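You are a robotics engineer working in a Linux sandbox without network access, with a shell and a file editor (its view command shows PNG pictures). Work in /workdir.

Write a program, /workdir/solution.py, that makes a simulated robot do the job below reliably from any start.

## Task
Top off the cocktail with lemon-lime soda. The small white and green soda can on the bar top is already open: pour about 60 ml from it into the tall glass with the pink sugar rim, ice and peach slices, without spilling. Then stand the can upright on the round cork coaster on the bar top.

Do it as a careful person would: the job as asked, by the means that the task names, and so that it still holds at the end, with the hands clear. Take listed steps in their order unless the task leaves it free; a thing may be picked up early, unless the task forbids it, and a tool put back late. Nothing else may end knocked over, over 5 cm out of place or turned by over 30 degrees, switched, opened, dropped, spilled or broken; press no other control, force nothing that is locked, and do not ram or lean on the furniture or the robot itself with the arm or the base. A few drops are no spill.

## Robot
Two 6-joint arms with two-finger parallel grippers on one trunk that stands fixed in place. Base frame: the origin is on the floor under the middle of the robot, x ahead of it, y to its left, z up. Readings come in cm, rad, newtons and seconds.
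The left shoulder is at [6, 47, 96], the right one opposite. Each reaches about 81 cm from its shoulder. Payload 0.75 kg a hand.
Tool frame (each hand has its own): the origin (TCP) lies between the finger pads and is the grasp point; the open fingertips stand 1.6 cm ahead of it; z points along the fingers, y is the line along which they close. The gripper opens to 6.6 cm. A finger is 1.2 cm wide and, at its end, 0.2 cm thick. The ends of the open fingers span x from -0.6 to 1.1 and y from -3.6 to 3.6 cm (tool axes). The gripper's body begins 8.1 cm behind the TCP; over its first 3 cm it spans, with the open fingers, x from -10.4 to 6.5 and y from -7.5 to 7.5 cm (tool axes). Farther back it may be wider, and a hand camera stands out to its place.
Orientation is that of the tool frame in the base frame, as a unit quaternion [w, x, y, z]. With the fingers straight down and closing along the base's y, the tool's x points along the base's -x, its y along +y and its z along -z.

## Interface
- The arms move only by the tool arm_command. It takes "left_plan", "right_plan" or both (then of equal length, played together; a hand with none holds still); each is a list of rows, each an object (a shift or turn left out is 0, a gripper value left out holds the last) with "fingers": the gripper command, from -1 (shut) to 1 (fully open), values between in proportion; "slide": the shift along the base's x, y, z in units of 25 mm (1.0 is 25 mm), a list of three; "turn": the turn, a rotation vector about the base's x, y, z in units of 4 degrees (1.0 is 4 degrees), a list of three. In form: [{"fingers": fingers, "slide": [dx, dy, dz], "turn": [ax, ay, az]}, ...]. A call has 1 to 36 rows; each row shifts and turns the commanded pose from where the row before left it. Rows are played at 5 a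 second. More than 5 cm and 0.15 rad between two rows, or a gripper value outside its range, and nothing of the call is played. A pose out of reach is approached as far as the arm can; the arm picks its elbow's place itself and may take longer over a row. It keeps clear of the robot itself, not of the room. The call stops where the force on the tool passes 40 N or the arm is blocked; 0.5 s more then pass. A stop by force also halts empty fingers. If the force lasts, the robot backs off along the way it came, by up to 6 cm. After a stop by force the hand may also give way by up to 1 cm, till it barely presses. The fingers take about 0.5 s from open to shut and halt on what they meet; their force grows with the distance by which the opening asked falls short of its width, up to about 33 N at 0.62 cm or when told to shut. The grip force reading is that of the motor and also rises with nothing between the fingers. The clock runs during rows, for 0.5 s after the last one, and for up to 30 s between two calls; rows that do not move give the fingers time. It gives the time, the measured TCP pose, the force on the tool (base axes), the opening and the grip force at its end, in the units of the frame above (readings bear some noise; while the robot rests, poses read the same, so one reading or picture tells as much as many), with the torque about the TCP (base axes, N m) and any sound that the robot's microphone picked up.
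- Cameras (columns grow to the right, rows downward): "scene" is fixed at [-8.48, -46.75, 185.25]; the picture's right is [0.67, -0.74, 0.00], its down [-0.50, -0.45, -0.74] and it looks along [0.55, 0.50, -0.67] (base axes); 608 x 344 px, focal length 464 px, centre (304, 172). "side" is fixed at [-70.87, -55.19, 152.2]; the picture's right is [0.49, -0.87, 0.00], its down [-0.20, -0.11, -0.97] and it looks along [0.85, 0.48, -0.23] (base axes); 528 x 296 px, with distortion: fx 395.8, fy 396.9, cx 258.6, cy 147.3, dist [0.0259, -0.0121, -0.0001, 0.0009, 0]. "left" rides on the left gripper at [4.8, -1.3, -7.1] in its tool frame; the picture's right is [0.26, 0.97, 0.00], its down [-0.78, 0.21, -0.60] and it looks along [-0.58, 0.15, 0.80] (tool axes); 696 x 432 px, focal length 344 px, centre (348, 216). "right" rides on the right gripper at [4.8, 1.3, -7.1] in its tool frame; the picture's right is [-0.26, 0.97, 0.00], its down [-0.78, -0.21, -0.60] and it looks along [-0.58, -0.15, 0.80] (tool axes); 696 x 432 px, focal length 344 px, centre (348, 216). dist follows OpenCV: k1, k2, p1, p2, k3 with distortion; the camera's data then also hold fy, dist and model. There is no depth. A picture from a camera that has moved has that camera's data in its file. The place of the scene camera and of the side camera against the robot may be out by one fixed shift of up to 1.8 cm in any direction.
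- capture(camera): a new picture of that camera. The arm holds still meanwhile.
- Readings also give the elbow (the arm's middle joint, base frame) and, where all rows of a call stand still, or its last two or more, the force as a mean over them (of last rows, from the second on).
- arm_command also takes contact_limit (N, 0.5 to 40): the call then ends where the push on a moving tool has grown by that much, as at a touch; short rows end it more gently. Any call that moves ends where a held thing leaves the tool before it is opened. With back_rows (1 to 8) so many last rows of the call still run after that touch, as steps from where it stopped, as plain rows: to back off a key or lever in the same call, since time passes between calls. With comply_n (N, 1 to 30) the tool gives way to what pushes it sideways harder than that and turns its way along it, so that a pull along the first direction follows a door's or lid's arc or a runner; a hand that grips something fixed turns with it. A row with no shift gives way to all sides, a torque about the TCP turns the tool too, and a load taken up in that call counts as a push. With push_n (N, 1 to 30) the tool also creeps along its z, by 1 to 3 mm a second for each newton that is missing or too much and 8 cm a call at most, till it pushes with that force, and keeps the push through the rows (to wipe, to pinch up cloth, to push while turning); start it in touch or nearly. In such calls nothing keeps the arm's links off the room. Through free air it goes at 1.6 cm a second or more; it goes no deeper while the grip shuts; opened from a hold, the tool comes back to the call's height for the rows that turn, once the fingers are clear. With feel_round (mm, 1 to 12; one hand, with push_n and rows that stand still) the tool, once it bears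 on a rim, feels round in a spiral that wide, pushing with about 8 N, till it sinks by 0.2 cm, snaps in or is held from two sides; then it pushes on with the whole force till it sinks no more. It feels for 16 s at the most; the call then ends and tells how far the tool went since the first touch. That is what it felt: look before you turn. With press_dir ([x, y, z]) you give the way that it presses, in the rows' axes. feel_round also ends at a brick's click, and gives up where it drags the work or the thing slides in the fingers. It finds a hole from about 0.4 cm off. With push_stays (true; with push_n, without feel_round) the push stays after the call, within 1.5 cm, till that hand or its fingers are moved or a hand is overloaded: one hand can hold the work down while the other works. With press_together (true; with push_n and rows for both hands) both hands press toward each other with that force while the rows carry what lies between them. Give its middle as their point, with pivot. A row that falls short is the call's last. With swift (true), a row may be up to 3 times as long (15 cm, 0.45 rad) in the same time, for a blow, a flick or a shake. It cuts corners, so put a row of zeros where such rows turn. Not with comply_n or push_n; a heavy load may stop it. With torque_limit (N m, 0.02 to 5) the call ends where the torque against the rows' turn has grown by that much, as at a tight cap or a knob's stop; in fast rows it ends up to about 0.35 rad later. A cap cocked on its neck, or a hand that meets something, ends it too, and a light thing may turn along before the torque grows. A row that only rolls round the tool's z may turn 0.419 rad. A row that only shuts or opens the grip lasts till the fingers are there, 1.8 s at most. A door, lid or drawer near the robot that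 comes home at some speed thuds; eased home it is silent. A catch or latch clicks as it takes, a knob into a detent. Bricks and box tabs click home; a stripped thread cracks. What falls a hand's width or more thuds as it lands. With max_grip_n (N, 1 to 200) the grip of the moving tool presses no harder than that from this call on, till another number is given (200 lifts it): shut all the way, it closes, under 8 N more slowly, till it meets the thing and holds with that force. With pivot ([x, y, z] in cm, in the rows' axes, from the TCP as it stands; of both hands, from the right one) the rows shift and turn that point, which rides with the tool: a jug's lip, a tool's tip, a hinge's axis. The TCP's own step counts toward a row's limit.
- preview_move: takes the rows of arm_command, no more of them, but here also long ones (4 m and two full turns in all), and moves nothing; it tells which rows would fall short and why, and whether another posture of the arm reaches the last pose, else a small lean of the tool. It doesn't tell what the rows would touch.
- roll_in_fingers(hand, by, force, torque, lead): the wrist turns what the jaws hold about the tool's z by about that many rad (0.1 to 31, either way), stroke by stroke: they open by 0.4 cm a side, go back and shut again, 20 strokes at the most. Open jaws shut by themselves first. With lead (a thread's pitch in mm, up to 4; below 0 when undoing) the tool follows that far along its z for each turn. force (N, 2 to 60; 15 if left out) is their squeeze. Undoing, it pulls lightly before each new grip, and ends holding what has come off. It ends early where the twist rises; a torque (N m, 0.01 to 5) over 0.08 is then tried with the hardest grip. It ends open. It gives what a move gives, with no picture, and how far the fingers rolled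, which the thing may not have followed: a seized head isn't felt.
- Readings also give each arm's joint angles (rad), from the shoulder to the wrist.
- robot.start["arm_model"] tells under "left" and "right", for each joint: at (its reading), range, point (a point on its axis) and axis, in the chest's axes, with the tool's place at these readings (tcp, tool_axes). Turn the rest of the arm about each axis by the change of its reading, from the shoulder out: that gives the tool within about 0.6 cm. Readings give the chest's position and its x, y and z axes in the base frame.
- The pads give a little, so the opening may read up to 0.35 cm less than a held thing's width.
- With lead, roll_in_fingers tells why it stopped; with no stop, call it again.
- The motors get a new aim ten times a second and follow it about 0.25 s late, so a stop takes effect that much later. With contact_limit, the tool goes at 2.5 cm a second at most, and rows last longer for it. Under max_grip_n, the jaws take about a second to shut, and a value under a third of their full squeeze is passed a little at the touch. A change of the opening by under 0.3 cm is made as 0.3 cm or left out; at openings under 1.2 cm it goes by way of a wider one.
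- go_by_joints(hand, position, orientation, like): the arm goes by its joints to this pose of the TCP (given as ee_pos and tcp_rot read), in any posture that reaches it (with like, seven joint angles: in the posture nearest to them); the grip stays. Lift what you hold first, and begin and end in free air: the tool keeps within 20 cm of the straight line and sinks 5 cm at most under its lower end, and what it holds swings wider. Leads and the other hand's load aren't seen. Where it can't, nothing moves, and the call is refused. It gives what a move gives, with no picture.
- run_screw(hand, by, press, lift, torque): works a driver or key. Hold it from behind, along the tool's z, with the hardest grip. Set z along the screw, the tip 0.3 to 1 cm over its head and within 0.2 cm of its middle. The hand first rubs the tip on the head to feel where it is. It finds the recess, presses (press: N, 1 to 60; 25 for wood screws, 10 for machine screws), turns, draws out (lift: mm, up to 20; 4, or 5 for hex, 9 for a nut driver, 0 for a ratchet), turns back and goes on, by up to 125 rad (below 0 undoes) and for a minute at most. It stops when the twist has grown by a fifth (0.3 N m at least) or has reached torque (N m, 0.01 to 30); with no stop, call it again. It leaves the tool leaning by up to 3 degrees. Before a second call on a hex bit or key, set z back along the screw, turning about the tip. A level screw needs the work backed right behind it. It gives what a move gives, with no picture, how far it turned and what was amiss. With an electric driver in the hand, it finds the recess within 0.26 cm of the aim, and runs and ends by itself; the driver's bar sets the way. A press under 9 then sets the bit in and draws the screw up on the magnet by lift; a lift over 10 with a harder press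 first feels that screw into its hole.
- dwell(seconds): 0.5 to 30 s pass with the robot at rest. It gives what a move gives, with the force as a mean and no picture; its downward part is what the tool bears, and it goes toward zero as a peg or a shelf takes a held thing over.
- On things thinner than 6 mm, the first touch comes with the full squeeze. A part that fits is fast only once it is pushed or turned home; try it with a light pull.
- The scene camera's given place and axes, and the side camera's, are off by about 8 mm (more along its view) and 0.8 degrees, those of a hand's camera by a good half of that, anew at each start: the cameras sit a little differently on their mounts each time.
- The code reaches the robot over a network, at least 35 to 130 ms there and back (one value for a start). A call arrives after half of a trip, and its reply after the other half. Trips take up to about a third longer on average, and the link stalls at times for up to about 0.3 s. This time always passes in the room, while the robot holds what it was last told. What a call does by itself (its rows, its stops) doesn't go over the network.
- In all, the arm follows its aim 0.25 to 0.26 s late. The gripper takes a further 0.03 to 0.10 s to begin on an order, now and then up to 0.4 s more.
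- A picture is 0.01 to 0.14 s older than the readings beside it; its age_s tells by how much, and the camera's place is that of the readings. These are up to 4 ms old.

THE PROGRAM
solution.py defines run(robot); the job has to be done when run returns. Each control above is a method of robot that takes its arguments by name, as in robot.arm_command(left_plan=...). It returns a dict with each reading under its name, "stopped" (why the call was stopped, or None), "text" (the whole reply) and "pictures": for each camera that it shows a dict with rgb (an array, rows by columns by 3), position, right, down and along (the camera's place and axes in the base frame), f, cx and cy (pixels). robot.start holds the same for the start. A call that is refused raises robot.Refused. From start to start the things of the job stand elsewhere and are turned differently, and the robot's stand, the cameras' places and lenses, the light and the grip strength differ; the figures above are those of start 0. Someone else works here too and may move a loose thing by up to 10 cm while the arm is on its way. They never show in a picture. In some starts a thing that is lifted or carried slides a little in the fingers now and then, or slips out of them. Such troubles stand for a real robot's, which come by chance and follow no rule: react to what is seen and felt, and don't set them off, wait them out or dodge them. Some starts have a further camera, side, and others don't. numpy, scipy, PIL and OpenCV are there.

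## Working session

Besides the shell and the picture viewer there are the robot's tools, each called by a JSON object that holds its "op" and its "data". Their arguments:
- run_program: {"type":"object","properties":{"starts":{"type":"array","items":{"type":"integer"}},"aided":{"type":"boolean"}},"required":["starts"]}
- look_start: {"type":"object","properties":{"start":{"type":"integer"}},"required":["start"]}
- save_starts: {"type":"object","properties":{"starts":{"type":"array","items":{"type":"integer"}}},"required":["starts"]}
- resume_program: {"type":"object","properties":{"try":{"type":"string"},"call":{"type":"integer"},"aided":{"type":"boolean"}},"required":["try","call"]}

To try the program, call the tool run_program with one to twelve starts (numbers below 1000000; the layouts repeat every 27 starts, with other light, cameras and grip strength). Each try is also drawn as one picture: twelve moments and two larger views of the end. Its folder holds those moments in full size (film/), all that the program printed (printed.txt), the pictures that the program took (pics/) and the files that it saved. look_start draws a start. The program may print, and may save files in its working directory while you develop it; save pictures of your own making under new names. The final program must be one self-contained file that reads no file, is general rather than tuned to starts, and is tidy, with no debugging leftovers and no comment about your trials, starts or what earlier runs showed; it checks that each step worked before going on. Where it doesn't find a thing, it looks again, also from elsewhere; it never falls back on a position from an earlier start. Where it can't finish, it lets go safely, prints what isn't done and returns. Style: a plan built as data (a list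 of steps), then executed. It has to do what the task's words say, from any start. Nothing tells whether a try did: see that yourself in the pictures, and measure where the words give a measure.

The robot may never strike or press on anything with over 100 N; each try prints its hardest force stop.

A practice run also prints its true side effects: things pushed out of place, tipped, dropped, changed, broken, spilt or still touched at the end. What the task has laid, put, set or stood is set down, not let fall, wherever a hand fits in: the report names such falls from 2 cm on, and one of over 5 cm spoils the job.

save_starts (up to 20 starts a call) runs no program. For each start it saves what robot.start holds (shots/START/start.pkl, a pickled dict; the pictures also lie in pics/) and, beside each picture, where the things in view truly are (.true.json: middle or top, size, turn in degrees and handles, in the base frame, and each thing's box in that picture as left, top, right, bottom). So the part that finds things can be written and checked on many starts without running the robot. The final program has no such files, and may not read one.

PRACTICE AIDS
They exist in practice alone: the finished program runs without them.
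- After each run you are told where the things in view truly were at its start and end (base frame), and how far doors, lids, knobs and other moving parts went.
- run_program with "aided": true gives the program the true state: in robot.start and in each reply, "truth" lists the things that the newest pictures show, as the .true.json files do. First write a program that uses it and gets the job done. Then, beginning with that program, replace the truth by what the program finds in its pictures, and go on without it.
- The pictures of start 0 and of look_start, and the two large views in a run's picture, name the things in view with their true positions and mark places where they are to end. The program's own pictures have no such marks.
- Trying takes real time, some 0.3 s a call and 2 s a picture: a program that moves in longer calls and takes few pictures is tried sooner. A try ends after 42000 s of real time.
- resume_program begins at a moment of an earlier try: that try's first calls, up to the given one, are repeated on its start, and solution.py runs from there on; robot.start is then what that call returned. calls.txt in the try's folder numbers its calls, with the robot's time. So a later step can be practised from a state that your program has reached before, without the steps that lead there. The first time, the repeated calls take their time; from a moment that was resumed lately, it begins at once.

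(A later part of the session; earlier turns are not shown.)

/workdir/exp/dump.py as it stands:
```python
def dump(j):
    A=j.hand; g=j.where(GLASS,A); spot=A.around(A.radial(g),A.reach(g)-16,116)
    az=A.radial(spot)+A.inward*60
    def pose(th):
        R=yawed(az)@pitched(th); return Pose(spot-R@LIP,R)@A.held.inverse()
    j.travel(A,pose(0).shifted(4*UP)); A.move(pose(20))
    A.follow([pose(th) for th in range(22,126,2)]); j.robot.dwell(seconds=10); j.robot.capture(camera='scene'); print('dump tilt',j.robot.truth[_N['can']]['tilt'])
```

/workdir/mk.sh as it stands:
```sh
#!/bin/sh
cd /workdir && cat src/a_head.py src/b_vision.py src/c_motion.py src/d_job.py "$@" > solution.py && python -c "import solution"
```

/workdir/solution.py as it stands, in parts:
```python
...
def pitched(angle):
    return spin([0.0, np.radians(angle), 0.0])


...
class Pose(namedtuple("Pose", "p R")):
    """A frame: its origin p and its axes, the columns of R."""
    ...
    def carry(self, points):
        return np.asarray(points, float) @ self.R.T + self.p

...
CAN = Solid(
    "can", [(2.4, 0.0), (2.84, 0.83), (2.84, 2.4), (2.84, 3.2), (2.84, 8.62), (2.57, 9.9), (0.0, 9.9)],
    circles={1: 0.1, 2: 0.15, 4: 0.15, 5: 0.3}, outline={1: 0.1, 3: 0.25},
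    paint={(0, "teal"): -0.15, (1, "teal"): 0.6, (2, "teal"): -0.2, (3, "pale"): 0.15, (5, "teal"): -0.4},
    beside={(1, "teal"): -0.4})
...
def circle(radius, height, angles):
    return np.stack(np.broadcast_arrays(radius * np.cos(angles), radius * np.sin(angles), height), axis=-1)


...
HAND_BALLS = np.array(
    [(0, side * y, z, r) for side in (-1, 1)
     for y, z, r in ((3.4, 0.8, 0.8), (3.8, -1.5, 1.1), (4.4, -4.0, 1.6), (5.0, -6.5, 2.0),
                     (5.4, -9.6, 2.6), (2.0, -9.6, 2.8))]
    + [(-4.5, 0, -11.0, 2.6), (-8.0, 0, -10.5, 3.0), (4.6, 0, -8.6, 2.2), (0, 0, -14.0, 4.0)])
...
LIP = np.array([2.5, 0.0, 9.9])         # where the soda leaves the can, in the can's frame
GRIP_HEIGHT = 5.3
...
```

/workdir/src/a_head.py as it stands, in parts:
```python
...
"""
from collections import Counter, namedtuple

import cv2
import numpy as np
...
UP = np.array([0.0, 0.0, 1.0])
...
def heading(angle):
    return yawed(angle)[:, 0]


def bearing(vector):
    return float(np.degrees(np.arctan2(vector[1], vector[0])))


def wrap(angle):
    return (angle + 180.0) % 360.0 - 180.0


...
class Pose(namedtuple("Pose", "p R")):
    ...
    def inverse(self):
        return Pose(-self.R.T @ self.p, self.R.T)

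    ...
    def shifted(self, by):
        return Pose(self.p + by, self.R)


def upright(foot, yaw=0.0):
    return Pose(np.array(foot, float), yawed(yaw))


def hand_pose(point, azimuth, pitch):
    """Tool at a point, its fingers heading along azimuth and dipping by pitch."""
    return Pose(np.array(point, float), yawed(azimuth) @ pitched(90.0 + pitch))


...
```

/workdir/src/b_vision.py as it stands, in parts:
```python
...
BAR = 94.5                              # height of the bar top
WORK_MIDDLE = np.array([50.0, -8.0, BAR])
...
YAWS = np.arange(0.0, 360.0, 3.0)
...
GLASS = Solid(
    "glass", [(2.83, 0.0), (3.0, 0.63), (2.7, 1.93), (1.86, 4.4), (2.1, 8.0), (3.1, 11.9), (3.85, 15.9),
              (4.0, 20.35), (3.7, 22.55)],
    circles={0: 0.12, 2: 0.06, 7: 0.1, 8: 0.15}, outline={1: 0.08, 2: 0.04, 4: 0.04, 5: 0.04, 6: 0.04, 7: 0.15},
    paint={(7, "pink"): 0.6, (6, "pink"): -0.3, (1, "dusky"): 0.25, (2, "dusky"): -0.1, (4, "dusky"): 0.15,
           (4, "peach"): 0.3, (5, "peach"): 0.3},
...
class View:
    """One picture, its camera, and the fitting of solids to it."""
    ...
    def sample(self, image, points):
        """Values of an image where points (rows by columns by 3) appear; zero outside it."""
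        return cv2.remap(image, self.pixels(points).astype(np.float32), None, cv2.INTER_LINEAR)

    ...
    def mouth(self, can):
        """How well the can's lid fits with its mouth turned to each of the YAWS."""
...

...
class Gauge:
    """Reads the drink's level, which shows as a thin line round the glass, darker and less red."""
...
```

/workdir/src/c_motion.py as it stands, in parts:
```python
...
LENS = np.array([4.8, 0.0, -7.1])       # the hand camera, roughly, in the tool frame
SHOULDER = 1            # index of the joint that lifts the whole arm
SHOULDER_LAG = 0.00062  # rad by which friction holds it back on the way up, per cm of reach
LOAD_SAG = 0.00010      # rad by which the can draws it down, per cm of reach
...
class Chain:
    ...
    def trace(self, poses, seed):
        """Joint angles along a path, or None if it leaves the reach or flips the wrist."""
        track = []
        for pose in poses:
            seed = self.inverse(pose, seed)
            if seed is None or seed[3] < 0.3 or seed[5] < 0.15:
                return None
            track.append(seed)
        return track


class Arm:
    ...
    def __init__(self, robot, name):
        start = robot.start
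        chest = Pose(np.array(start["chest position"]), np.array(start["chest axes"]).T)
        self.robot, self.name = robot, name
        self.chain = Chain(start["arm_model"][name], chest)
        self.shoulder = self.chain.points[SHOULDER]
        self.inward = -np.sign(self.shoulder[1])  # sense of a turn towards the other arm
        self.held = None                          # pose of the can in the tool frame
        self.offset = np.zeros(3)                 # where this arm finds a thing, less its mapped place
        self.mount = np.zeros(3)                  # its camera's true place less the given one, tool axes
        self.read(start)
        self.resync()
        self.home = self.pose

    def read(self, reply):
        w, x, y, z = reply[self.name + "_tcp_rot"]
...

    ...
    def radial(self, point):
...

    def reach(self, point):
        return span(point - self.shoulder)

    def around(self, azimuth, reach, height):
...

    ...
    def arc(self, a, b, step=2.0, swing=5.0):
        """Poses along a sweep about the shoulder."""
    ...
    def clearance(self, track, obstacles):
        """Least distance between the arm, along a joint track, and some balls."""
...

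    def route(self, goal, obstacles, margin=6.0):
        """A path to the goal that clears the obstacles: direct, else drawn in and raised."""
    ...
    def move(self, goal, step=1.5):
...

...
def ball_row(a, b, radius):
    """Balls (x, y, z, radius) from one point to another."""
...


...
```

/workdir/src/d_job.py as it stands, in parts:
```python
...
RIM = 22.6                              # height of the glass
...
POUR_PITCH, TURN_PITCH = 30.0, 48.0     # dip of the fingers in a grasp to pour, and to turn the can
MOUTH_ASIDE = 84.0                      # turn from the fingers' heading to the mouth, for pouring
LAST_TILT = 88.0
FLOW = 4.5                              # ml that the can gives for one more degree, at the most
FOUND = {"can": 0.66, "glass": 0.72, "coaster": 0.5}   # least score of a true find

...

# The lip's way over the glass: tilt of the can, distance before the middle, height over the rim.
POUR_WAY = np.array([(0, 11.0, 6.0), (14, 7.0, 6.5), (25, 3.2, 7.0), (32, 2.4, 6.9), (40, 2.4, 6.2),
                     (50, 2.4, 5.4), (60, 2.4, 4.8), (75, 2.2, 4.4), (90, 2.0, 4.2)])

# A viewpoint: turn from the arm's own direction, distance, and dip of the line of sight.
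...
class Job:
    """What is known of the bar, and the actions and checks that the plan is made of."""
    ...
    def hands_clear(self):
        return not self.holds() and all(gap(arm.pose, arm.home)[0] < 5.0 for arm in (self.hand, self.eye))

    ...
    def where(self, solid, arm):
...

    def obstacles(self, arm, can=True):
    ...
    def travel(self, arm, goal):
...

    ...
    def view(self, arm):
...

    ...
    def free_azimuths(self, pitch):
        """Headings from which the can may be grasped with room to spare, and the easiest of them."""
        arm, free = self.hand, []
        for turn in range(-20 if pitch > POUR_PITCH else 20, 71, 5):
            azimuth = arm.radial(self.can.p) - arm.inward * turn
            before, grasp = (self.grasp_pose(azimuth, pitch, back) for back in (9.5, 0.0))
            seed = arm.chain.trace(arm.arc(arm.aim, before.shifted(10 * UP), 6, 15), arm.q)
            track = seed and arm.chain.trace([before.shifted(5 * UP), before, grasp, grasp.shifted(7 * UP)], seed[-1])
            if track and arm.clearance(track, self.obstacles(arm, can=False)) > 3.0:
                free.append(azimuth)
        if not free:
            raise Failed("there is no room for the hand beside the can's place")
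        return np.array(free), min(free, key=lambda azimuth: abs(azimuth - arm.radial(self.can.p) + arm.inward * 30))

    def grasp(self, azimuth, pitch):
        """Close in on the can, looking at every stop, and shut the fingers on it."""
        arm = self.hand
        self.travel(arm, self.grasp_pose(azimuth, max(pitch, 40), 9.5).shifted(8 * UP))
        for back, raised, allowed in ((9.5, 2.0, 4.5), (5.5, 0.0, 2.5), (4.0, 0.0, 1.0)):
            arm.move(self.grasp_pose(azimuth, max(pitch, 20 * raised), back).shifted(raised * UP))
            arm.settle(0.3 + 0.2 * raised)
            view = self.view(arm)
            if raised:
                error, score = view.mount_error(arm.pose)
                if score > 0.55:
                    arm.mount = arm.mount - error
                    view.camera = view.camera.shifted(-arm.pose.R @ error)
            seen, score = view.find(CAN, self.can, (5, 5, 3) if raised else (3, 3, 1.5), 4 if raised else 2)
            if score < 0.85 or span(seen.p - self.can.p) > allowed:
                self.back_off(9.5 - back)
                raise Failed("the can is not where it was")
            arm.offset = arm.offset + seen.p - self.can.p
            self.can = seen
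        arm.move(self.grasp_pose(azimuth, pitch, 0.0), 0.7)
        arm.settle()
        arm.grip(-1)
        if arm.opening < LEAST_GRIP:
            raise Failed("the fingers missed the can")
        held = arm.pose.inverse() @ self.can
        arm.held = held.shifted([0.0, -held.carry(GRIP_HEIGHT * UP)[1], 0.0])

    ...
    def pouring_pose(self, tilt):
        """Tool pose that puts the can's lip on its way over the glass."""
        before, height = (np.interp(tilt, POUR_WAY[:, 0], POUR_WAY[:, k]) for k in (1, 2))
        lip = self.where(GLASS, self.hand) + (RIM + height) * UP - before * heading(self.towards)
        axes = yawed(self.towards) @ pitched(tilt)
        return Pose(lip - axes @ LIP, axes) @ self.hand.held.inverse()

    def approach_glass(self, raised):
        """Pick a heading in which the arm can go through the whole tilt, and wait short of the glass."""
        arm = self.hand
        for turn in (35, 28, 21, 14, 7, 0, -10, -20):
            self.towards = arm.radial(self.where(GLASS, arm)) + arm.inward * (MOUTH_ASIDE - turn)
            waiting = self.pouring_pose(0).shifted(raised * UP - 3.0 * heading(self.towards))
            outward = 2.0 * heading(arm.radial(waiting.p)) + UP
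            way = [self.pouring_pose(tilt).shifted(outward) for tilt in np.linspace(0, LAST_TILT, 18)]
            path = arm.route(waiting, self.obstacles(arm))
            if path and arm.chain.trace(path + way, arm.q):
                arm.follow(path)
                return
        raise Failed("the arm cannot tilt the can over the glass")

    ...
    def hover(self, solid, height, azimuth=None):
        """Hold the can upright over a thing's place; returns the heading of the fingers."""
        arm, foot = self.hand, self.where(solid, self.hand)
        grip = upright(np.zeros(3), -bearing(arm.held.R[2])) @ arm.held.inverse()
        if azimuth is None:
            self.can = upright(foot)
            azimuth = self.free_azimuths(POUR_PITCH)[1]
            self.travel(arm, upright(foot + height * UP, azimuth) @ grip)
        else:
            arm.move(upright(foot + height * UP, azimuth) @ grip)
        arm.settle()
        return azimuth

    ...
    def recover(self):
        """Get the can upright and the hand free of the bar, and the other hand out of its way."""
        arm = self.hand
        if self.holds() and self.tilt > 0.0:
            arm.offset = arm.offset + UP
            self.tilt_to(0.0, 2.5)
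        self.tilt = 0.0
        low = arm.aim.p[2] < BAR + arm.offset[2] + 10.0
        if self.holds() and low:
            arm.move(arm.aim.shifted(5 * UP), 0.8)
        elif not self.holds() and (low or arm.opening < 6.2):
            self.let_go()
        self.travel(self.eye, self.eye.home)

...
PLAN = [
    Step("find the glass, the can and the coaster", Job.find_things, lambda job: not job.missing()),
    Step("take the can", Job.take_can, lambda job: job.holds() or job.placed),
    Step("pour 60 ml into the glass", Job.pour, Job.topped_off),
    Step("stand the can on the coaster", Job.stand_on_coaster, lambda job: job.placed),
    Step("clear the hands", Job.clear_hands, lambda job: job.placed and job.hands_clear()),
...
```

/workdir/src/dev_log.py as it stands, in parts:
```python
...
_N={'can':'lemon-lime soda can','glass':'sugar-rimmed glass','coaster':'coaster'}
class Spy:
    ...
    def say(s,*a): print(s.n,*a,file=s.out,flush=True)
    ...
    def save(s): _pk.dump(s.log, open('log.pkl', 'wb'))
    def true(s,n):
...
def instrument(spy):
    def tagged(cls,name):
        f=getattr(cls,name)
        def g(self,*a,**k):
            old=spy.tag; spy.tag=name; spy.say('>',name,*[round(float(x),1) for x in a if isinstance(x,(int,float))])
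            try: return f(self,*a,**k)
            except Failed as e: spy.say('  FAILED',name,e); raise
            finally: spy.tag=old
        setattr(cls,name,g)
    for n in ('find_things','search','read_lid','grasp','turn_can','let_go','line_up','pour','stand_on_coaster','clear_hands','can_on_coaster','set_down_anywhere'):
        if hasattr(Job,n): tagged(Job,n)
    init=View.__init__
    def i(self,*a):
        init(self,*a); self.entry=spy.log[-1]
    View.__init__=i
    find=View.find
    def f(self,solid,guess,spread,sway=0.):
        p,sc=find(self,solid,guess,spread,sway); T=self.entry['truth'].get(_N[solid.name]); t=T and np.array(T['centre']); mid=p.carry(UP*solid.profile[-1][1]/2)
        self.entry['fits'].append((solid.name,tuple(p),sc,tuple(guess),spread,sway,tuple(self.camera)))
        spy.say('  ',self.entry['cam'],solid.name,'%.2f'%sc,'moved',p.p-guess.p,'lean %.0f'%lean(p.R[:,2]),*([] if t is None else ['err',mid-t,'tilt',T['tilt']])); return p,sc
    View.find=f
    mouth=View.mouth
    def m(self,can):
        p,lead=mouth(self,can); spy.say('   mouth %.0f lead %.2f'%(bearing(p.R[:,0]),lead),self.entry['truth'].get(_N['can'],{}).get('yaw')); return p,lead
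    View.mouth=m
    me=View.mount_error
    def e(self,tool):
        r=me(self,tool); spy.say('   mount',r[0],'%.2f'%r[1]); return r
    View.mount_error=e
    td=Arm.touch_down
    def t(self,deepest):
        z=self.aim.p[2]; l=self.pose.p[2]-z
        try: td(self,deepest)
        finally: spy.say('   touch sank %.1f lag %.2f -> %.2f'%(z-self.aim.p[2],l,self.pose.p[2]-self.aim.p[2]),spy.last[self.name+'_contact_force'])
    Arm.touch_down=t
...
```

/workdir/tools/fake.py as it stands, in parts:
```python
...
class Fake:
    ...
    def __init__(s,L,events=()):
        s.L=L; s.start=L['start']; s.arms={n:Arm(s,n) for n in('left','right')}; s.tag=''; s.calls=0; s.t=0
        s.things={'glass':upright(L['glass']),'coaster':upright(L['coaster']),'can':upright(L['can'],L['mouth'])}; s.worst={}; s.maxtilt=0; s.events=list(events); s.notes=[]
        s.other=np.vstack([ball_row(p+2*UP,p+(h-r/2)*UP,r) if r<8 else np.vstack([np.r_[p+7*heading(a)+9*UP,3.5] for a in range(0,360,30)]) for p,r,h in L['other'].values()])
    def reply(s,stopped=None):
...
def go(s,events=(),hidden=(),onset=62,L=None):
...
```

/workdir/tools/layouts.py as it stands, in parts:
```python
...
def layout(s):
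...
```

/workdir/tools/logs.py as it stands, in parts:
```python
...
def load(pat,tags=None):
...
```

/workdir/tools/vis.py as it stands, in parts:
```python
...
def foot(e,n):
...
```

```bash
cd /workdir && python - <<'EOF'
import re
p='src/d_job.py'; s=open(p).read()
s=s.replace('''        for turn in range(-20 if pitch > POUR_PITCH else 20, 71, 5):
''','''        for turn in range(-20, 71, 5):
''')
s=s.replace('''before, grasp, grasp.shifted(7 * UP)], seed[-1])
            if track and arm.clearance(track, self.obstacles(arm, can=False)) > 3.0:''','''before, grasp, grasp.shifted(4 * UP)], seed[-1])
            if track and min(q[WRIST] for q in track) > 0.4 and arm.clearance(track, self.obstacles(arm, False)) > 3.0:''')
s=s.replace('''        for turn in (35, 28, 21, 14, 7, 0, -10, -20):
            self.towards = arm.radial(self.where(GLASS, arm)) + arm.inward * (MOUTH_ASIDE - turn)
            waiting = self.pouring_pose(0).shifted(raised * UP - 3.0 * heading(self.towards))
            outward = 2.0 * heading(arm.radial(waiting.p)) + UP
            way = [self.pouring_pose(tilt).shifted(outward) for tilt in np.linspace(0, LAST_TILT, 18)]
            path = arm.route(waiting, self.obstacles(arm))
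            if path and arm.chain.trace(path + way, arm.q):
''','''        for spare, turn in product((2.5, 1.5, 0.5), (35, 28, 21, 14, 7, 0, -10, -20)):
            self.towards = arm.radial(self.where(GLASS, arm)) + arm.inward * (MOUTH_ASIDE - turn)
            outward = heading(arm.radial(self.where(GLASS, arm)))
            waiting = self.pouring_pose(0).shifted(raised * (UP - 0.5 * outward) - 3.0 * heading(self.towards))
            way = [self.pouring_pose(tilt).shifted(spare * outward) for tilt in np.linspace(0, LAST_TILT, 18)]
            path = arm.chain.trace(arm.arc(arm.aim, way[0], 6, 15) + way, arm.q) and arm.route(waiting, self.obstacles(arm))
            if path and arm.chain.trace(path + way, arm.q):
''')
s=s.replace('''        grip = upright(np.zeros(3), -bearing(arm.held.R[2])) @ arm.held.inverse()
        if azimuth is None:
            self.can = upright(foot)
            azimuth = self.free_azimuths(POUR_PITCH)[1]
            self.travel(arm, upright(foot + height * UP, azimuth) @ grip)
        else:
            arm.move(upright(foot + height * UP, azimuth) @ grip)
''','''        grip = upright(np.zeros(3), -bearing(arm.held.R[2])) @ arm.held.inverse()
        self.can = upright(arm.around(arm.radial(foot), min(arm.reach(foot), FARTHEST), foot[2]))
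        over = self.can.p + height * UP - 0.5 * (height - 3.0) * heading(arm.radial(foot))
        if azimuth is None:
            azimuth = self.free_azimuths(POUR_PITCH)[1]
            self.travel(arm, upright(over, azimuth) @ grip)
        else:
            arm.move(upright(over, azimuth) @ grip)
''')
s=s.replace('''LAST_TILT = 88.0
''','''LAST_TILT = 88.0
FARTHEST = 73.3                         # reach at which a hand can still stand the can upright
''')
open(p,'w').write(s)
p='src/c_motion.py'; s=open(p).read()
s=s.replace('''SHOULDER = 1            # index of the joint that lifts the whole arm
''','''SHOULDER, ELBOW, WRIST = 1, 3, 5        # indices of the joints that bend
''').replace('seed[3] < 0.3 or seed[5] < 0.15','seed[ELBOW] < 0.3 or seed[WRIST] < 0.15')
open(p,'w').write(s)
p='src/a_head.py'; s=open(p).read()
s=s.replace('from collections import Counter, namedtuple\n','from collections import Counter, namedtuple\nfrom itertools import product\n')
open(p,'w').write(s)
EOF
./mk.sh && (time (python tools/fake.py 0 > /tmp/f0.txt & python tools/fake.py 1 > /tmp/f1.txt; wait)) 2>&1 | grep real; sort -n /tmp/f0.txt /tmp/f1.txt
```

```text
real	0m43.396s
0 r 159s off 0.0 lgl+ lco+ lca+ rgl+ rco+ rca+ T T rel122 d33 | arm 7.3(pour) 
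1 r 132s off 0.0 lgl+ lco+ lca+ rgl+ rco+ rca+ T rel122 d33 | arm 6.1(stand_) 
2 r 155s off 0.0 lgl+ lco- lca+ rgl+ rco+ rca+ T T rel122 d33 | arm 7.3(pour) 
3 l 136s off 0.0 lgl+ lco+ lca+ rgl+ rco+ rca- T rel122 d33 | arm 7.3(pour) 
4 r 162s off 0.0 lgl+ lco+ lca+ rgl+ rco+ rca+ T T rel122 d33 | arm 6.7(stand_) 
5 r 135s off 0.0 lgl+ lco+ lca+ rgl+ rco+ rca+ T rel122 d33 | arm 5.7(stand_) 
6 r 129s off 0.0 lgl+ lco+ lca+ rgl+ rco+ rca+ T rel122 d33 | arm 7.3(pour) 
7 r 141s off 0.8 lgl+ lco+ lca+ rgl+ rco+ rca+ T rel122 d33 | arm 5.0(stand_) things -2.0(stand_) 
8 l 123s off 0.0 lgl+ lco+ lca+ rgl+ rco+ rca+ rel122 d37 | arm 4.9(let_go) things 4.9(approa) 
9 r 109s off 0.0 lgl+ lco+ lca+ rgl+ rco+ rca+ rel122 d33 | arm 7.1(stand_) 
10 r 159s off 0.0 lgl+ lco+ lca+ rgl+ rco+ rca+ T T rel122 d33 | arm 7.3(pour) 
11 r 110s off 0.0 lgl+ lco+ lca+ rgl+ rco+ rca+ rel122 d33 | arm 6.5(stand_) 
12 r 134s off 0.0 lgl+ lco+ lca+ rgl+ rco+ rca+ T rel122 d33 | arm 6.9(stand_) 
13 r 136s off 0.0 lgl+ lco+ lca+ rgl+ rco+ rca+ T rel122 d33 | arm 5.5(stand_) 
14 r 115s off 0.0 lgl+ lco+ lca+ rgl+ rco+ rca+ rel122 d33 | arm 7.3(pour) 
15 r 112s off 0.0 lgl+ lco+ lca+ rgl+ rco+ rca+ rel122 d33 | arm 6.9(stand_) 
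16 r 139s off 0.0 lgl+ lco+ lca+ rgl+ rco+ rca+ T rel122 d33 | arm 6.6(stand_) 
17 r 109s off 0.0 lgl+ lco- lca+ rgl+ rco+ rca+ rel122 d33 | arm 7.3(pour) 
18 r 133s off 0.0 lgl+ lco+ lca+ rgl+ rco+ rca+ T rel122 d33 | arm 7.3(pour) 
19 r 129s off 0.0 lgl+ lco+ lca+ rgl+ rco+ rca+ T rel122 d33 | arm 6.1(stand_) 
20 r 137s off 0.0 lgl+ lco+ lca+ rgl+ rco+ rca+ T rel122 d33 | arm 7.3(stand_) 
21 r 158s off 0.0 lgl+ lco+ lca+ rgl+ rco+ rca+ T T rel122 d33 | arm 7.1(stand_) 
22 r 134s off 0.0 lgl+ lco+ lca+ rgl+ rco+ rca+ T rel122 d33 | arm 6.3(stand_) 
23 r 110s off 0.0 lgl+ lco+ lca+ rgl+ rco+ rca+ rel122 d33 | arm 5.5(stand_) 
24 r 106s off 0.0 lgl+ lco+ lca+ rgl+ rco+ rca+ rel122 d33 | arm 7.2(stand_) 
25 r 159s off 0.0 lgl+ lco+ lca+ rgl+ rco+ rca+ T T rel122 d33 | arm 6.0(stand_) 
26 r 133s off 0.0 lgl+ lco+ lca+ rgl+ rco+ rca+ T rel122 d33 | arm 7.3(pour) glass 3.3(turn_c) 
```

```bash
cd /workdir && cat > /tmp/t7.py <<'EOF'
import sys; sys.path.insert(0,'/workdir/tools')
from fake import *
L=layout(7); print({k:v[0] for k,v in L['other'].items()})
old=Fake.arm_command
def ac(s,**k):
    r=old(s,**k); (n,rows),=k.items(); a=s.arms[n[:-5]]
    if s.tag=='stand_on_coaster': print(n,len(rows),a.pose.p,bearing(a.pose.R[:,2]),a.q,s.worst['things'], s.worst['glass'])
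    return r
Fake.arm_command=ac
go(7)
EOF
python /tmp/t7.py; ls shots/7/pics; python - <<'EOF'
import json
for t in json.load(open('/workdir/shots/7/pics/000_scene.true.json'))['things']: print(t['name'],t['centre'],t.get('size'),t.get('yaw'))
EOF
```

```text
{'vodka': array([ 38.4, -47.9,  94.5]), 'schnapps': array([ 34.7, -58.7,  94.5]), 'bellini': array([ 50.2, -57.9,  94.5]), 'plain': array([ 93. , -17.3,  94.5]), 'bucket': array([98.7,  1.8, 94.5]), 'straws': array([110.3,  18.3,  94.5])}
left_plan 15 [ 49.   12.  109.3] -39.139782869693136 [ 0.7  0.4  0.   0.9  0.   1.4 -0. ] (np.float64(-0.9927935165057384), 'approach_glass') (np.float64(4.788683455807086), 'pour')
right_plan 35 [ 60.3  -0.9 107.8] 20.46348894005597 [ 0.8  0.8  0.   0.6 -0.5  0.8  0.6] (np.float64(-1.9888984581959437), 'stand_on_coaster') (np.float64(4.788683455807086), 'pour')
right_plan 4 [ 61.9   0.4 103.8] 20.45937867896593 [ 0.8  0.9  0.   0.5 -0.5  0.8  0.6] (np.float64(-1.9888984581959437), 'stand_on_coaster') (np.float64(4.788683455807086), 'pour')
right_plan 1 [ 62.2   0.7 102.8] 20.46110684545242 [ 0.8  1.   0.   0.4 -0.5  0.8  0.6] (np.float64(-1.9888984581959437), 'stand_on_coaster') (np.float64(4.788683455807086), 'pour')
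right_plan 1 [ 62.2   0.7 102.8] 20.46371493979558 [ 0.8  1.   0.   0.4 -0.5  0.8  0.6] (np.float64(-1.9888984581959437), 'stand_on_coaster') (np.float64(4.788683455807086), 'pour')
right_plan 3 [ 62.2   0.7 101.7] 20.46243195882262 [ 0.8  1.   0.   0.5 -0.6  0.8  0.7] (np.float64(-1.9888984581959437), 'stand_on_coaster') (np.float64(4.788683455807086), 'pour')
right_plan 1 [ 62.2   0.7 101.3] 20.46581368527006 [ 0.8  1.   0.   0.5 -0.6  0.8  0.7] (np.float64(-1.9888984581959437), 'stand_on_coaster') (np.float64(4.788683455807086), 'pour')
right_plan 1 [ 62.2   0.7 100.9] 20.465864291122923 [ 0.8  1.   0.   0.5 -0.6  0.7  0.7] (np.float64(-1.9888984581959437), 'stand_on_coaster') (np.float64(4.788683455807086), 'pour')
right_plan 1 [ 62.2   0.7 100.5] 20.465649660843656 [ 0.8  1.   0.   0.6 -0.6  0.7  0.7] (np.float64(-1.9888984581959437), 'stand_on_coaster') (np.float64(4.788683455807086), 'pour')
right_plan 1 [ 62.2   0.7 100.4] 20.465467685407486 [ 0.8  0.9  0.   0.6 -0.6  0.7  0.7] (np.float64(-1.9888984581959437), 'stand_on_coaster') (np.float64(4.788683455807086), 'pour')
right_plan 1 [ 62.2   0.7 100.4] 20.45843892179093 [ 0.8  0.9  0.   0.6 -0.6  0.7  0.7] (np.float64(-1.9888984581959437), 'stand_on_coaster') (np.float64(4.788683455807086), 'pour')
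right_plan 1 [ 62.2   0.7 100.4] 20.458683971833924 [ 0.8  0.9  0.   0.6 -0.6  0.7  0.7] (np.float64(-1.9888984581959437), 'stand_on_coaster') (np.float64(4.788683455807086), 'pour')
7 r 141s off 0.8 lgl+ lco+ lca+ rgl+ rco+ rca+ T rel122 d33 | arm 5.0(stand_) things -2.0(stand_) 
000_left.json
000_left.png
000_left.true.json
000_right.json
000_right.png
000_right.true.json
000_scene.json
000_scene.png
000_scene.true.json
000_side.json
000_side.png
000_side.true.json
lemon-lime soda can [43.1, -13.2, 99.4] [5.7, 5.7, 9.9] -158.0
sugar-rimmed glass [62.4, -21.6, 105.8] [7.9, 7.9, 22.6] 45.0
coaster [62.4, 1.1, 94.8] [10.0, 10.0, 0.6] -131.0
pour spout [38.3, -47.9, 124.6] [3.0, 3.0, 7.2] 69.0
peach vodka bottle [38.3, -47.9, 108.8] [8.1, 8.1, 28.6] 69.0
pour spout [34.6, -58.7, 125.2] [3.0, 3.0, 7.2] 69.0
peach schnapps bottle [34.6, -58.7, 109.1] [7.7, 7.7, 29.2] 69.0
twist-off cap [50.2, -58.0, 117.1] [3.2, 3.2, 0.8] 75.0
peach bellini bottle [50.2, -58.0, 105.8] [6.0, 6.0, 22.6] 75.0
peach bowl [24.7, -70.0, 97.3] [16.0, 15.6, 5.6] 45.0
peach slice [26.3, -71.6, 95.8] [5.3, 2.6, 1.3] 45.0
nectarine [44.9, -68.9, 97.4] [6.6, 6.5, 5.9] 65.0
ice cube [62.8, -20.2, 116.6] [3.1, 3.2, 3.3] 52.0
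```

```bash
cd /workdir && python - <<'EOF'
import pickle,numpy as np
for s in range(27):
    d=pickle.load(open(f'shots/{s}/start.pkl','rb')); 
    if s in(0,3,7,8) or abs(d['right_ee_pos'][0]-30)>1 or abs(d['right_ee_pos'][2]-115.8)>1: print(s,d['right_ee_pos'],d['left_ee_pos'],d['right_tcp_rot'],d['pictures']['scene']['position'])
from PIL import Image
a=[Image.open(f'shots/7/pics/000_{c}.png') for c in('scene','side')]
W=Image.new('RGB',(1216,688+592)); W.paste(a[0].resize((1216,688)),(0,0)); W.paste(a[1].resize((1056,592)),(0,688)); W.save('view/a.png')
EOF
```

```text
0 [30.07, -46.98, 115.83] [30.03, 46.98, 115.82] [-0.003, 0.001, 1.0, 0.0] [ -8.48 -46.75 185.25]
3 [30.05, -47.04, 115.86] [30.04, 46.98, 115.85] [-0.003, 0.0, 1.0, -0.001] [ 41.62 -70.88 178.15]
7 [29.28, -41.08, 115.8] [30.07, 46.99, 115.8] [-0.003, -0.001, 1.0, 0.0] [ 91.46  90.08 189.39]
8 [30.04, -47.03, 115.84] [30.07, 47.0, 115.82] [-0.004, -0.001, 1.0, -0.001] [-34.11  48.64 168.54]
```

View /workdir/view/a.png

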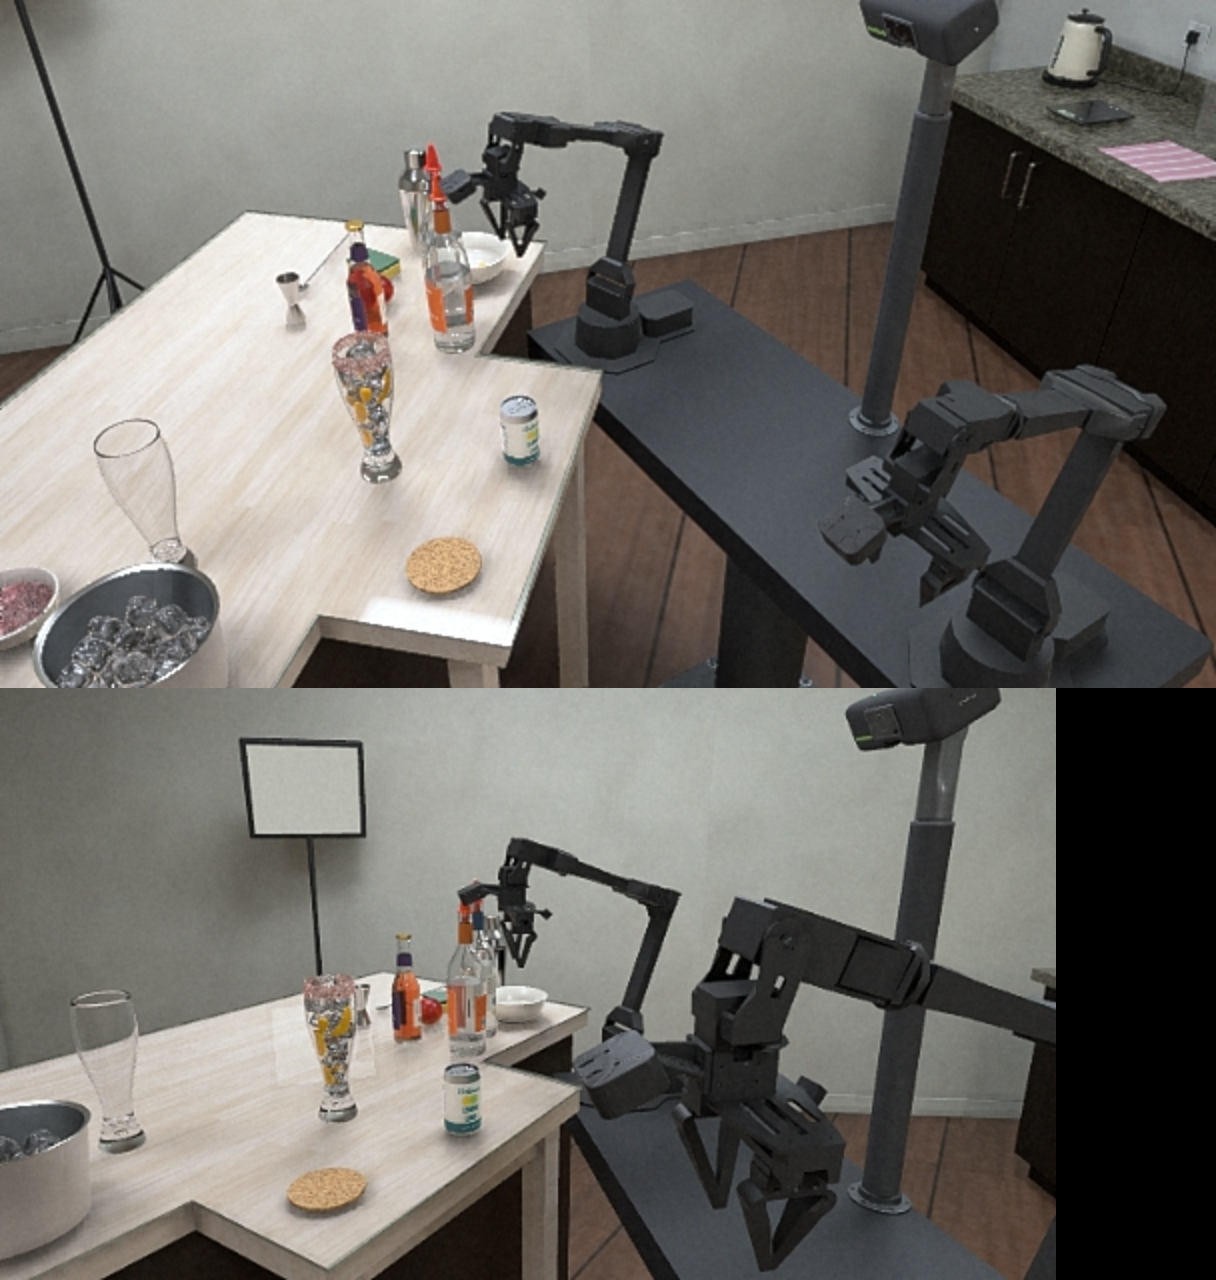

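```bash
cd /workdir && python - <<'EOF'
p='src/d_job.py'; s=open(p).read()
s=s.replace('''# The lip's way over the glass: tilt of the can, distance before the middle, height over the rim.
POUR_WAY = np.array([(0, 11.0, 6.0), (14, 7.0, 6.5), (25, 3.2, 7.0), (32, 2.4, 6.9), (40, 2.4, 6.2),
                     (50, 2.4, 5.4), (60, 2.4, 4.8), (75, 2.2, 4.4), (90, 2.0, 4.2)])
''','''# The lip's way at each tilt: how far before the glass's middle, nearer the shoulder, and over the rim.
POUR_WAY = np.array([(0, 7.0, 7.0, 6.0), (14, 5.5, 3.0, 6.5), (25, 3.2, 0, 7.0), (32, 2.4, 0, 6.9), (40, 2.4, 0, 6.2),
                     (50, 2.4, 0, 5.4), (60, 2.4, 0, 4.8), (75, 2.2, 0, 4.4), (90, 2.0, 0, 4.2)])
''')
s=s.replace('''        before, height = (np.interp(tilt, POUR_WAY[:, 0], POUR_WAY[:, k]) for k in (1, 2))
        lip = self.where(GLASS, self.hand) + (RIM + height) * UP - before * heading(self.towards)
''','''        before, nearer, height = (np.interp(tilt, POUR_WAY[:, 0], column) for column in POUR_WAY.T[1:])
        glass = self.where(GLASS, self.hand)
        lip = glass + (RIM + height) * UP - before * heading(self.towards) - nearer * self.hand.outward(glass)
''')
s=s.replace('''        arm = self.hand
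        for spare, turn in product((2.5, 1.5, 0.5), (35, 28, 21, 14, 7, 0, -10, -20)):
            self.towards = arm.radial(self.where(GLASS, arm)) + arm.inward * (MOUTH_ASIDE - turn)
            outward = heading(arm.radial(self.where(GLASS, arm)))
            waiting = self.pouring_pose(0).shifted(raised * (UP - 0.5 * outward) - 3.0 * heading(self.towards))
''','''        arm = self.hand
        outward = arm.outward(self.where(GLASS, arm))
        for spare, turn in product((2.5, 1.5, 0.5), (35, 28, 21, 14, 7, 0, -10)):
            self.towards = bearing(outward) + arm.inward * (MOUTH_ASIDE - turn)
            waiting = self.pouring_pose(0).shifted(raised * UP - 4.0 * outward)
''')
s=s.replace("0.5 * (height - 3.0) * heading(arm.radial(foot))","0.5 * (height - 3.0) * arm.outward(foot)")
s=s.replace("arm.home","arm.rest").replace("self.eye.home","self.eye.rest")
open(p,'w').write(s)
p='src/c_motion.py'; s=open(p).read()
s=s.replace('''        self.home = self.pose
''','''        self.rest = hand_pose(self.around(self.radial(WORK_MIDDLE), 25.0, BAR + 23.0), self.radial(WORK_MIDDLE), 65.0)
''')
s=s.replace('''    def reach(self, point):
''','''    def outward(self, point):
        return heading(self.radial(point))

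    def reach(self, point):
''')
open(p,'w').write(s)
p='tools/fake.py'; s=open(p).read()
s=s.replace("ball_row(p+2*UP,p+(h-r/2)*UP,r) if r<8","np.vstack([ball_row(p+2*UP,p+17*UP,r),ball_row(p+19*UP,p+(h-1)*UP,1.8)]) if h>30 else ball_row(p+2*UP,p+(h-r/2)*UP,r) if r<8")
open(p,'w').write(s)
EOF
./mk.sh && (time (python tools/fake.py 0 > /tmp/f0.txt & python tools/fake.py 1 > /tmp/f1.txt; wait)) 2>&1 | grep real; sort -n /tmp/f0.txt /tmp/f1.txt | sed 's/lgl+ lco. lca. rgl+ rco. rca.//'; cat tools/t_clear.py
```

```text
real	0m40.851s
0 r 138s off 0.0  T T rel122 d33 | arm 7.3(pour) 
1 r 111s off 0.0  T rel122 d33 | arm 6.1(stand_) 
2 r 136s off 0.0  T T rel122 d33 | arm 7.3(pour) 
3 l 115s off 0.0  T rel122 d33 | arm 7.3(pour) 
4 r 140s off 0.0  T T rel122 d33 | arm 6.7(stand_) 
5 r 113s off 0.0  T rel122 d33 | arm 5.7(stand_) 
6 r 107s off 0.0  T rel122 d33 | arm 7.3(pour) 
7 r 121s off 0.8  T rel122 d33 | arm 5.0(stand_) things 3.0(look_o) 
8 l 100s off 0.0  rel122 d37 | arm 4.9(let_go) 
9 r 87s off 0.0  rel122 d33 | arm 7.1(stand_) 
10 r 138s off 0.0  T T rel122 d33 | arm 7.3(pour) 
11 r 92s off 0.0  rel122 d33 | arm 6.5(stand_) 
12 r 111s off 0.0  T rel122 d33 | arm 6.9(stand_) 
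13 r 116s off 0.0  T rel122 d33 | arm 5.5(stand_) 
14 r 92s off 0.0  rel122 d33 | arm 7.3(pour) 
15 r 94s off 0.0  rel122 d33 | arm 6.9(stand_) 
16 r 116s off 0.0  T rel122 d33 | arm 6.6(stand_) 
17 r 90s off 0.0  rel122 d33 | jump -0.3(approa) arm 7.3(pour) 
18 r 112s off 0.0  T rel122 d33 | arm 7.3(pour) 
19 r 107s off 0.0  T rel122 d33 | arm 6.1(stand_) 
20 r 115s off 0.0  T rel122 d33 | arm 7.3(stand_) 
21 r 138s off 0.0  T T rel122 d33 | arm 7.1(stand_) 
22 r 115s off 0.0  T rel122 d33 | arm 6.3(stand_) 
23 r 89s off 0.0  rel122 d33 | jump -0.3(approa) arm 5.5(stand_) 
24 r 89s off 0.0  rel122 d33 | arm 7.2(stand_) 
25 r 136s off 0.0  T T rel122 d33 | arm 6.0(stand_) 
26 r 112s off 0.0  T rel122 d33 | arm 7.3(pour) glass 3.3(turn_c) 
import sys; sys.path.insert(0,'/workdir')
from solution import *
def clear(way,aside):
    held=(hand_pose(GRIP_HEIGHT*UP+0.5*heading(0),0,30)).inverse()@upright(np.zeros(3),aside)
    a=np.linspace(0,2*np.pi,60)[:,None]; z=np.linspace(0,9.9,40); pr=np.array(CAN.profile[:-1]); can=circle(np.interp(z,pr[:,1],pr[:,0]),z,a).reshape(-1,3)
    gz=np.linspace(8,22.7,50); gp=np.array(GLASS.profile); glass=circle(np.interp(gz,gp[:,1],gp[:,0]),gz,a).reshape(-1,3)
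    ice=np.vstack([circle(r,22.6+h,a).reshape(-1,3) for r,h in((1.5,1.9),(0,1.9),(2.5,1.2),(3.2,0.3))])
    out=[]
    for t in (0,7,14,20,25,32,40,50,60,75,90):
        b,h=(np.interp(t,way[:,0],way[:,k]) for k in (1,2)); R=pitched(t); P=Pose(np.array([-b,0,RIM+h])-R@LIP,R); T=P@held.inverse()
        d=lambda A,B:np.linalg.norm(A[:,None]-B[None],axis=2)
        out.append('%d: %.1f/%.1f/%.1f'%(t,d(P.carry(can),glass).min(),d(P.carry(can),ice).min(),(d(T.carry(HAND_BALLS[:,:3]),glass)-HAND_BALLS[:,3:]).min()))
    print(aside,'  '.join(out))
for way in (POUR_WAY,np.array([(0,10.5,5),(14,6.5,5.6),(25,2.8,6.2),(32,2.3,5.9),(40,2.3,5.1),(50,2.3,4.3),(60,2.3,3.9),(75,2.0,3.8),(90,1.8,3.8)])):
    for aside in (68,88): clear(way,aside)
print()
HAND_BALLS[:12,1]-=np.sign(HAND_BALLS[:12,1])*0.6*(HAND_BALLS[:12,2]>-8)
for GRIP_HEIGHT in (5.3,4.6):
  for way in (np.array([(0,10.5,5),(14,6.5,5.9),(25,2.8,6.9),(32,2.3,6.6),(40,2.3,5.7),(50,2.3,4.8),(60,2.3,4.3),(75,2.0,4.0),(90,1.8,4)]),):
    for aside in (68,88): clear(way,aside)
```

```bash
cd /workdir && cat > tools/t_clear.py <<'EOF'
import sys; sys.path.insert(0,'/workdir')
from solution import *
def clear(way,aside,turn):
    held=(hand_pose(GRIP_HEIGHT*UP+0.5*heading(0),0,30)).inverse()@upright(np.zeros(3),aside)
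    a=np.linspace(0,2*np.pi,60)[:,None]; z=np.linspace(0,9.9,40); pr=np.array(CAN.profile[:-1]); can=circle(np.interp(z,pr[:,1],pr[:,0]),z,a).reshape(-1,3)
    gz=np.linspace(8,22.7,50); gp=np.array(GLASS.profile); glass=circle(np.interp(gz,gp[:,1],gp[:,0]),gz,a).reshape(-1,3)
    out=[]
    for t in (0,7,14,20,25,32,40,50,60,75,90):
        b,n,h=(np.interp(t,way[:,0],way[:,k]) for k in (1,2,3)); R=pitched(t); P=Pose(np.array([-b,0,RIM+h])-n*heading(turn-84)-R@LIP,R); T=P@held.inverse()
        d=lambda A,B:np.linalg.norm(A[:,None]-B[None],axis=2)
        out.append('%d: %.1f/%.1f'%(t,d(P.carry(can),glass).min(),(d(T.carry(HAND_BALLS[:,:3]),glass)-HAND_BALLS[:,3:]).min()))
    print(aside,turn,'  '.join(out))
for aside in (74,94):
    for turn in (35,0,-10): clear(POUR_WAY,aside,turn)
EOF
python tools/t_clear.py
```

```text
74 35 0: 8.2/7.2  7: 6.7/5.3  14: 5.1/3.6  20: 3.4/1.9  25: 2.1/1.2  32: 2.2/1.2  40: 2.6/1.1  50: 2.9/1.4  60: 3.1/1.6  75: 3.4/2.0  90: 3.8/2.4
74 0 0: 5.5/5.0  7: 4.6/3.5  14: 3.7/2.4  20: 2.7/1.4  25: 2.1/1.2  32: 2.2/1.2  40: 2.6/1.1  50: 2.9/1.4  60: 3.1/1.6  75: 3.4/2.0  90: 3.8/2.4
74 -10 0: 4.6/4.3  7: 3.8/2.9  14: 3.2/1.9  20: 2.5/1.2  25: 2.1/1.2  32: 2.2/1.2  40: 2.6/1.1  50: 2.9/1.4  60: 3.1/1.6  75: 3.4/2.0  90: 3.8/2.4
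94 35 0: 8.2/7.0  7: 6.7/5.2  14: 5.1/3.5  20: 3.4/2.0  25: 2.1/1.5  32: 2.2/1.5  40: 2.6/1.2  50: 2.9/0.5  60: 3.1/0.2  75: 3.4/0.2  90: 3.8/0.5
94 0 0: 5.5/4.4  7: 4.6/3.1  14: 3.7/2.2  20: 2.7/1.6  25: 2.1/1.5  32: 2.2/1.5  40: 2.6/1.2  50: 2.9/0.5  60: 3.1/0.2  75: 3.4/0.2  90: 3.8/0.5
94 -10 0: 4.6/3.6  7: 3.8/2.4  14: 3.2/1.8  20: 2.5/1.4  25: 2.1/1.5  32: 2.2/1.5  40: 2.6/1.2  50: 2.9/0.5  60: 3.1/0.2  75: 3.4/0.2  90: 3.8/0.5
```

```bash
cd /workdir && python - <<'EOF'
p='src/dev_log.py'; s=open(p).read()
s=s.replace("for n in ('find_things','search','read_lid','grasp','turn_can','let_go','line_up','pour','stand_on_coaster','clear_hands','can_on_coaster','set_down_anywhere'):",
"for n in ('find_things','look_over','read_lid','grasp','turn_can','take_can','let_go','approach_glass','line_up','pour','stand_on_coaster','clear_hands','recover','put_back'):")
s=s.replace("    init=View.__init__\n","    PLAN[:]=[x._replace(action=getattr(Job,x.action.__name__)) for x in PLAN]\n    init=View.__init__\n")
s=s.replace("""        p,lead=mouth(self,can); spy.say('   mouth %.0f lead %.2f'%(bearing(p.R[:,0]),lead),self.entry['truth'].get(_N['can'],{}).get('yaw')); return p,lead
""","""        r=mouth(self,can); y=YAWS[r.argmax()]; spy.say('   mouth %.0f lead %.2f'%(wrap(y),r.max()-r[np.abs(wrap(YAWS-y))>25].max()),self.entry['truth'].get(_N['can'],{}).get('yaw')); return r
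""")
s=s.replace("    me=View.mount_error\n","""    lv=Gauge.level
    def l(self,view,lowest):
        r=lv(self,view,lowest); view.entry['wall']=self.wall
        now,marks=view.sample(view.log,self.wall),[]
        for wall in (now,now-self.before):
            for shade,contrast in ((wall[...,0],0.03),(wall[...,0]-wall[...,1],0.01)):
                dip=gaussian_filter1d(shade,7.0,axis=0)-gaussian_filter1d(shade,2.0,axis=0); marks.append(np.tanh(uniform_filter1d(dip,3,axis=1)/contrast).mean(axis=1))
        E=np.mean(marks,0); H=self.HEIGHTS; i=E.argmax()
        spy.say('   LEVEL',r and round(r,2),'best %.2f (%.2f, next %.2f)'%(H[i],E[i],E[np.abs(H-H[i])>.45].max())); return r
    Gauge.level=l
    me=View.mount_error
""")
s+='''
_run=run
DUMP=False
def run(robot):
    spy=Spy(robot); instrument(spy)
    if DUMP:
        soc=Job.stand_on_coaster
        def d(j): dump(j); soc(j)
        PLAN[3]=PLAN[3]._replace(action=d)
    try: _run(spy)
    except Exception: _tb.print_exc()
    finally: spy.save(); print('calls',spy.n,'clock',spy.last['clock'])
'''
open(p,'w').write(s)
EOF
./mk.sh src/dev_log.py
```

```text
(no output)
```

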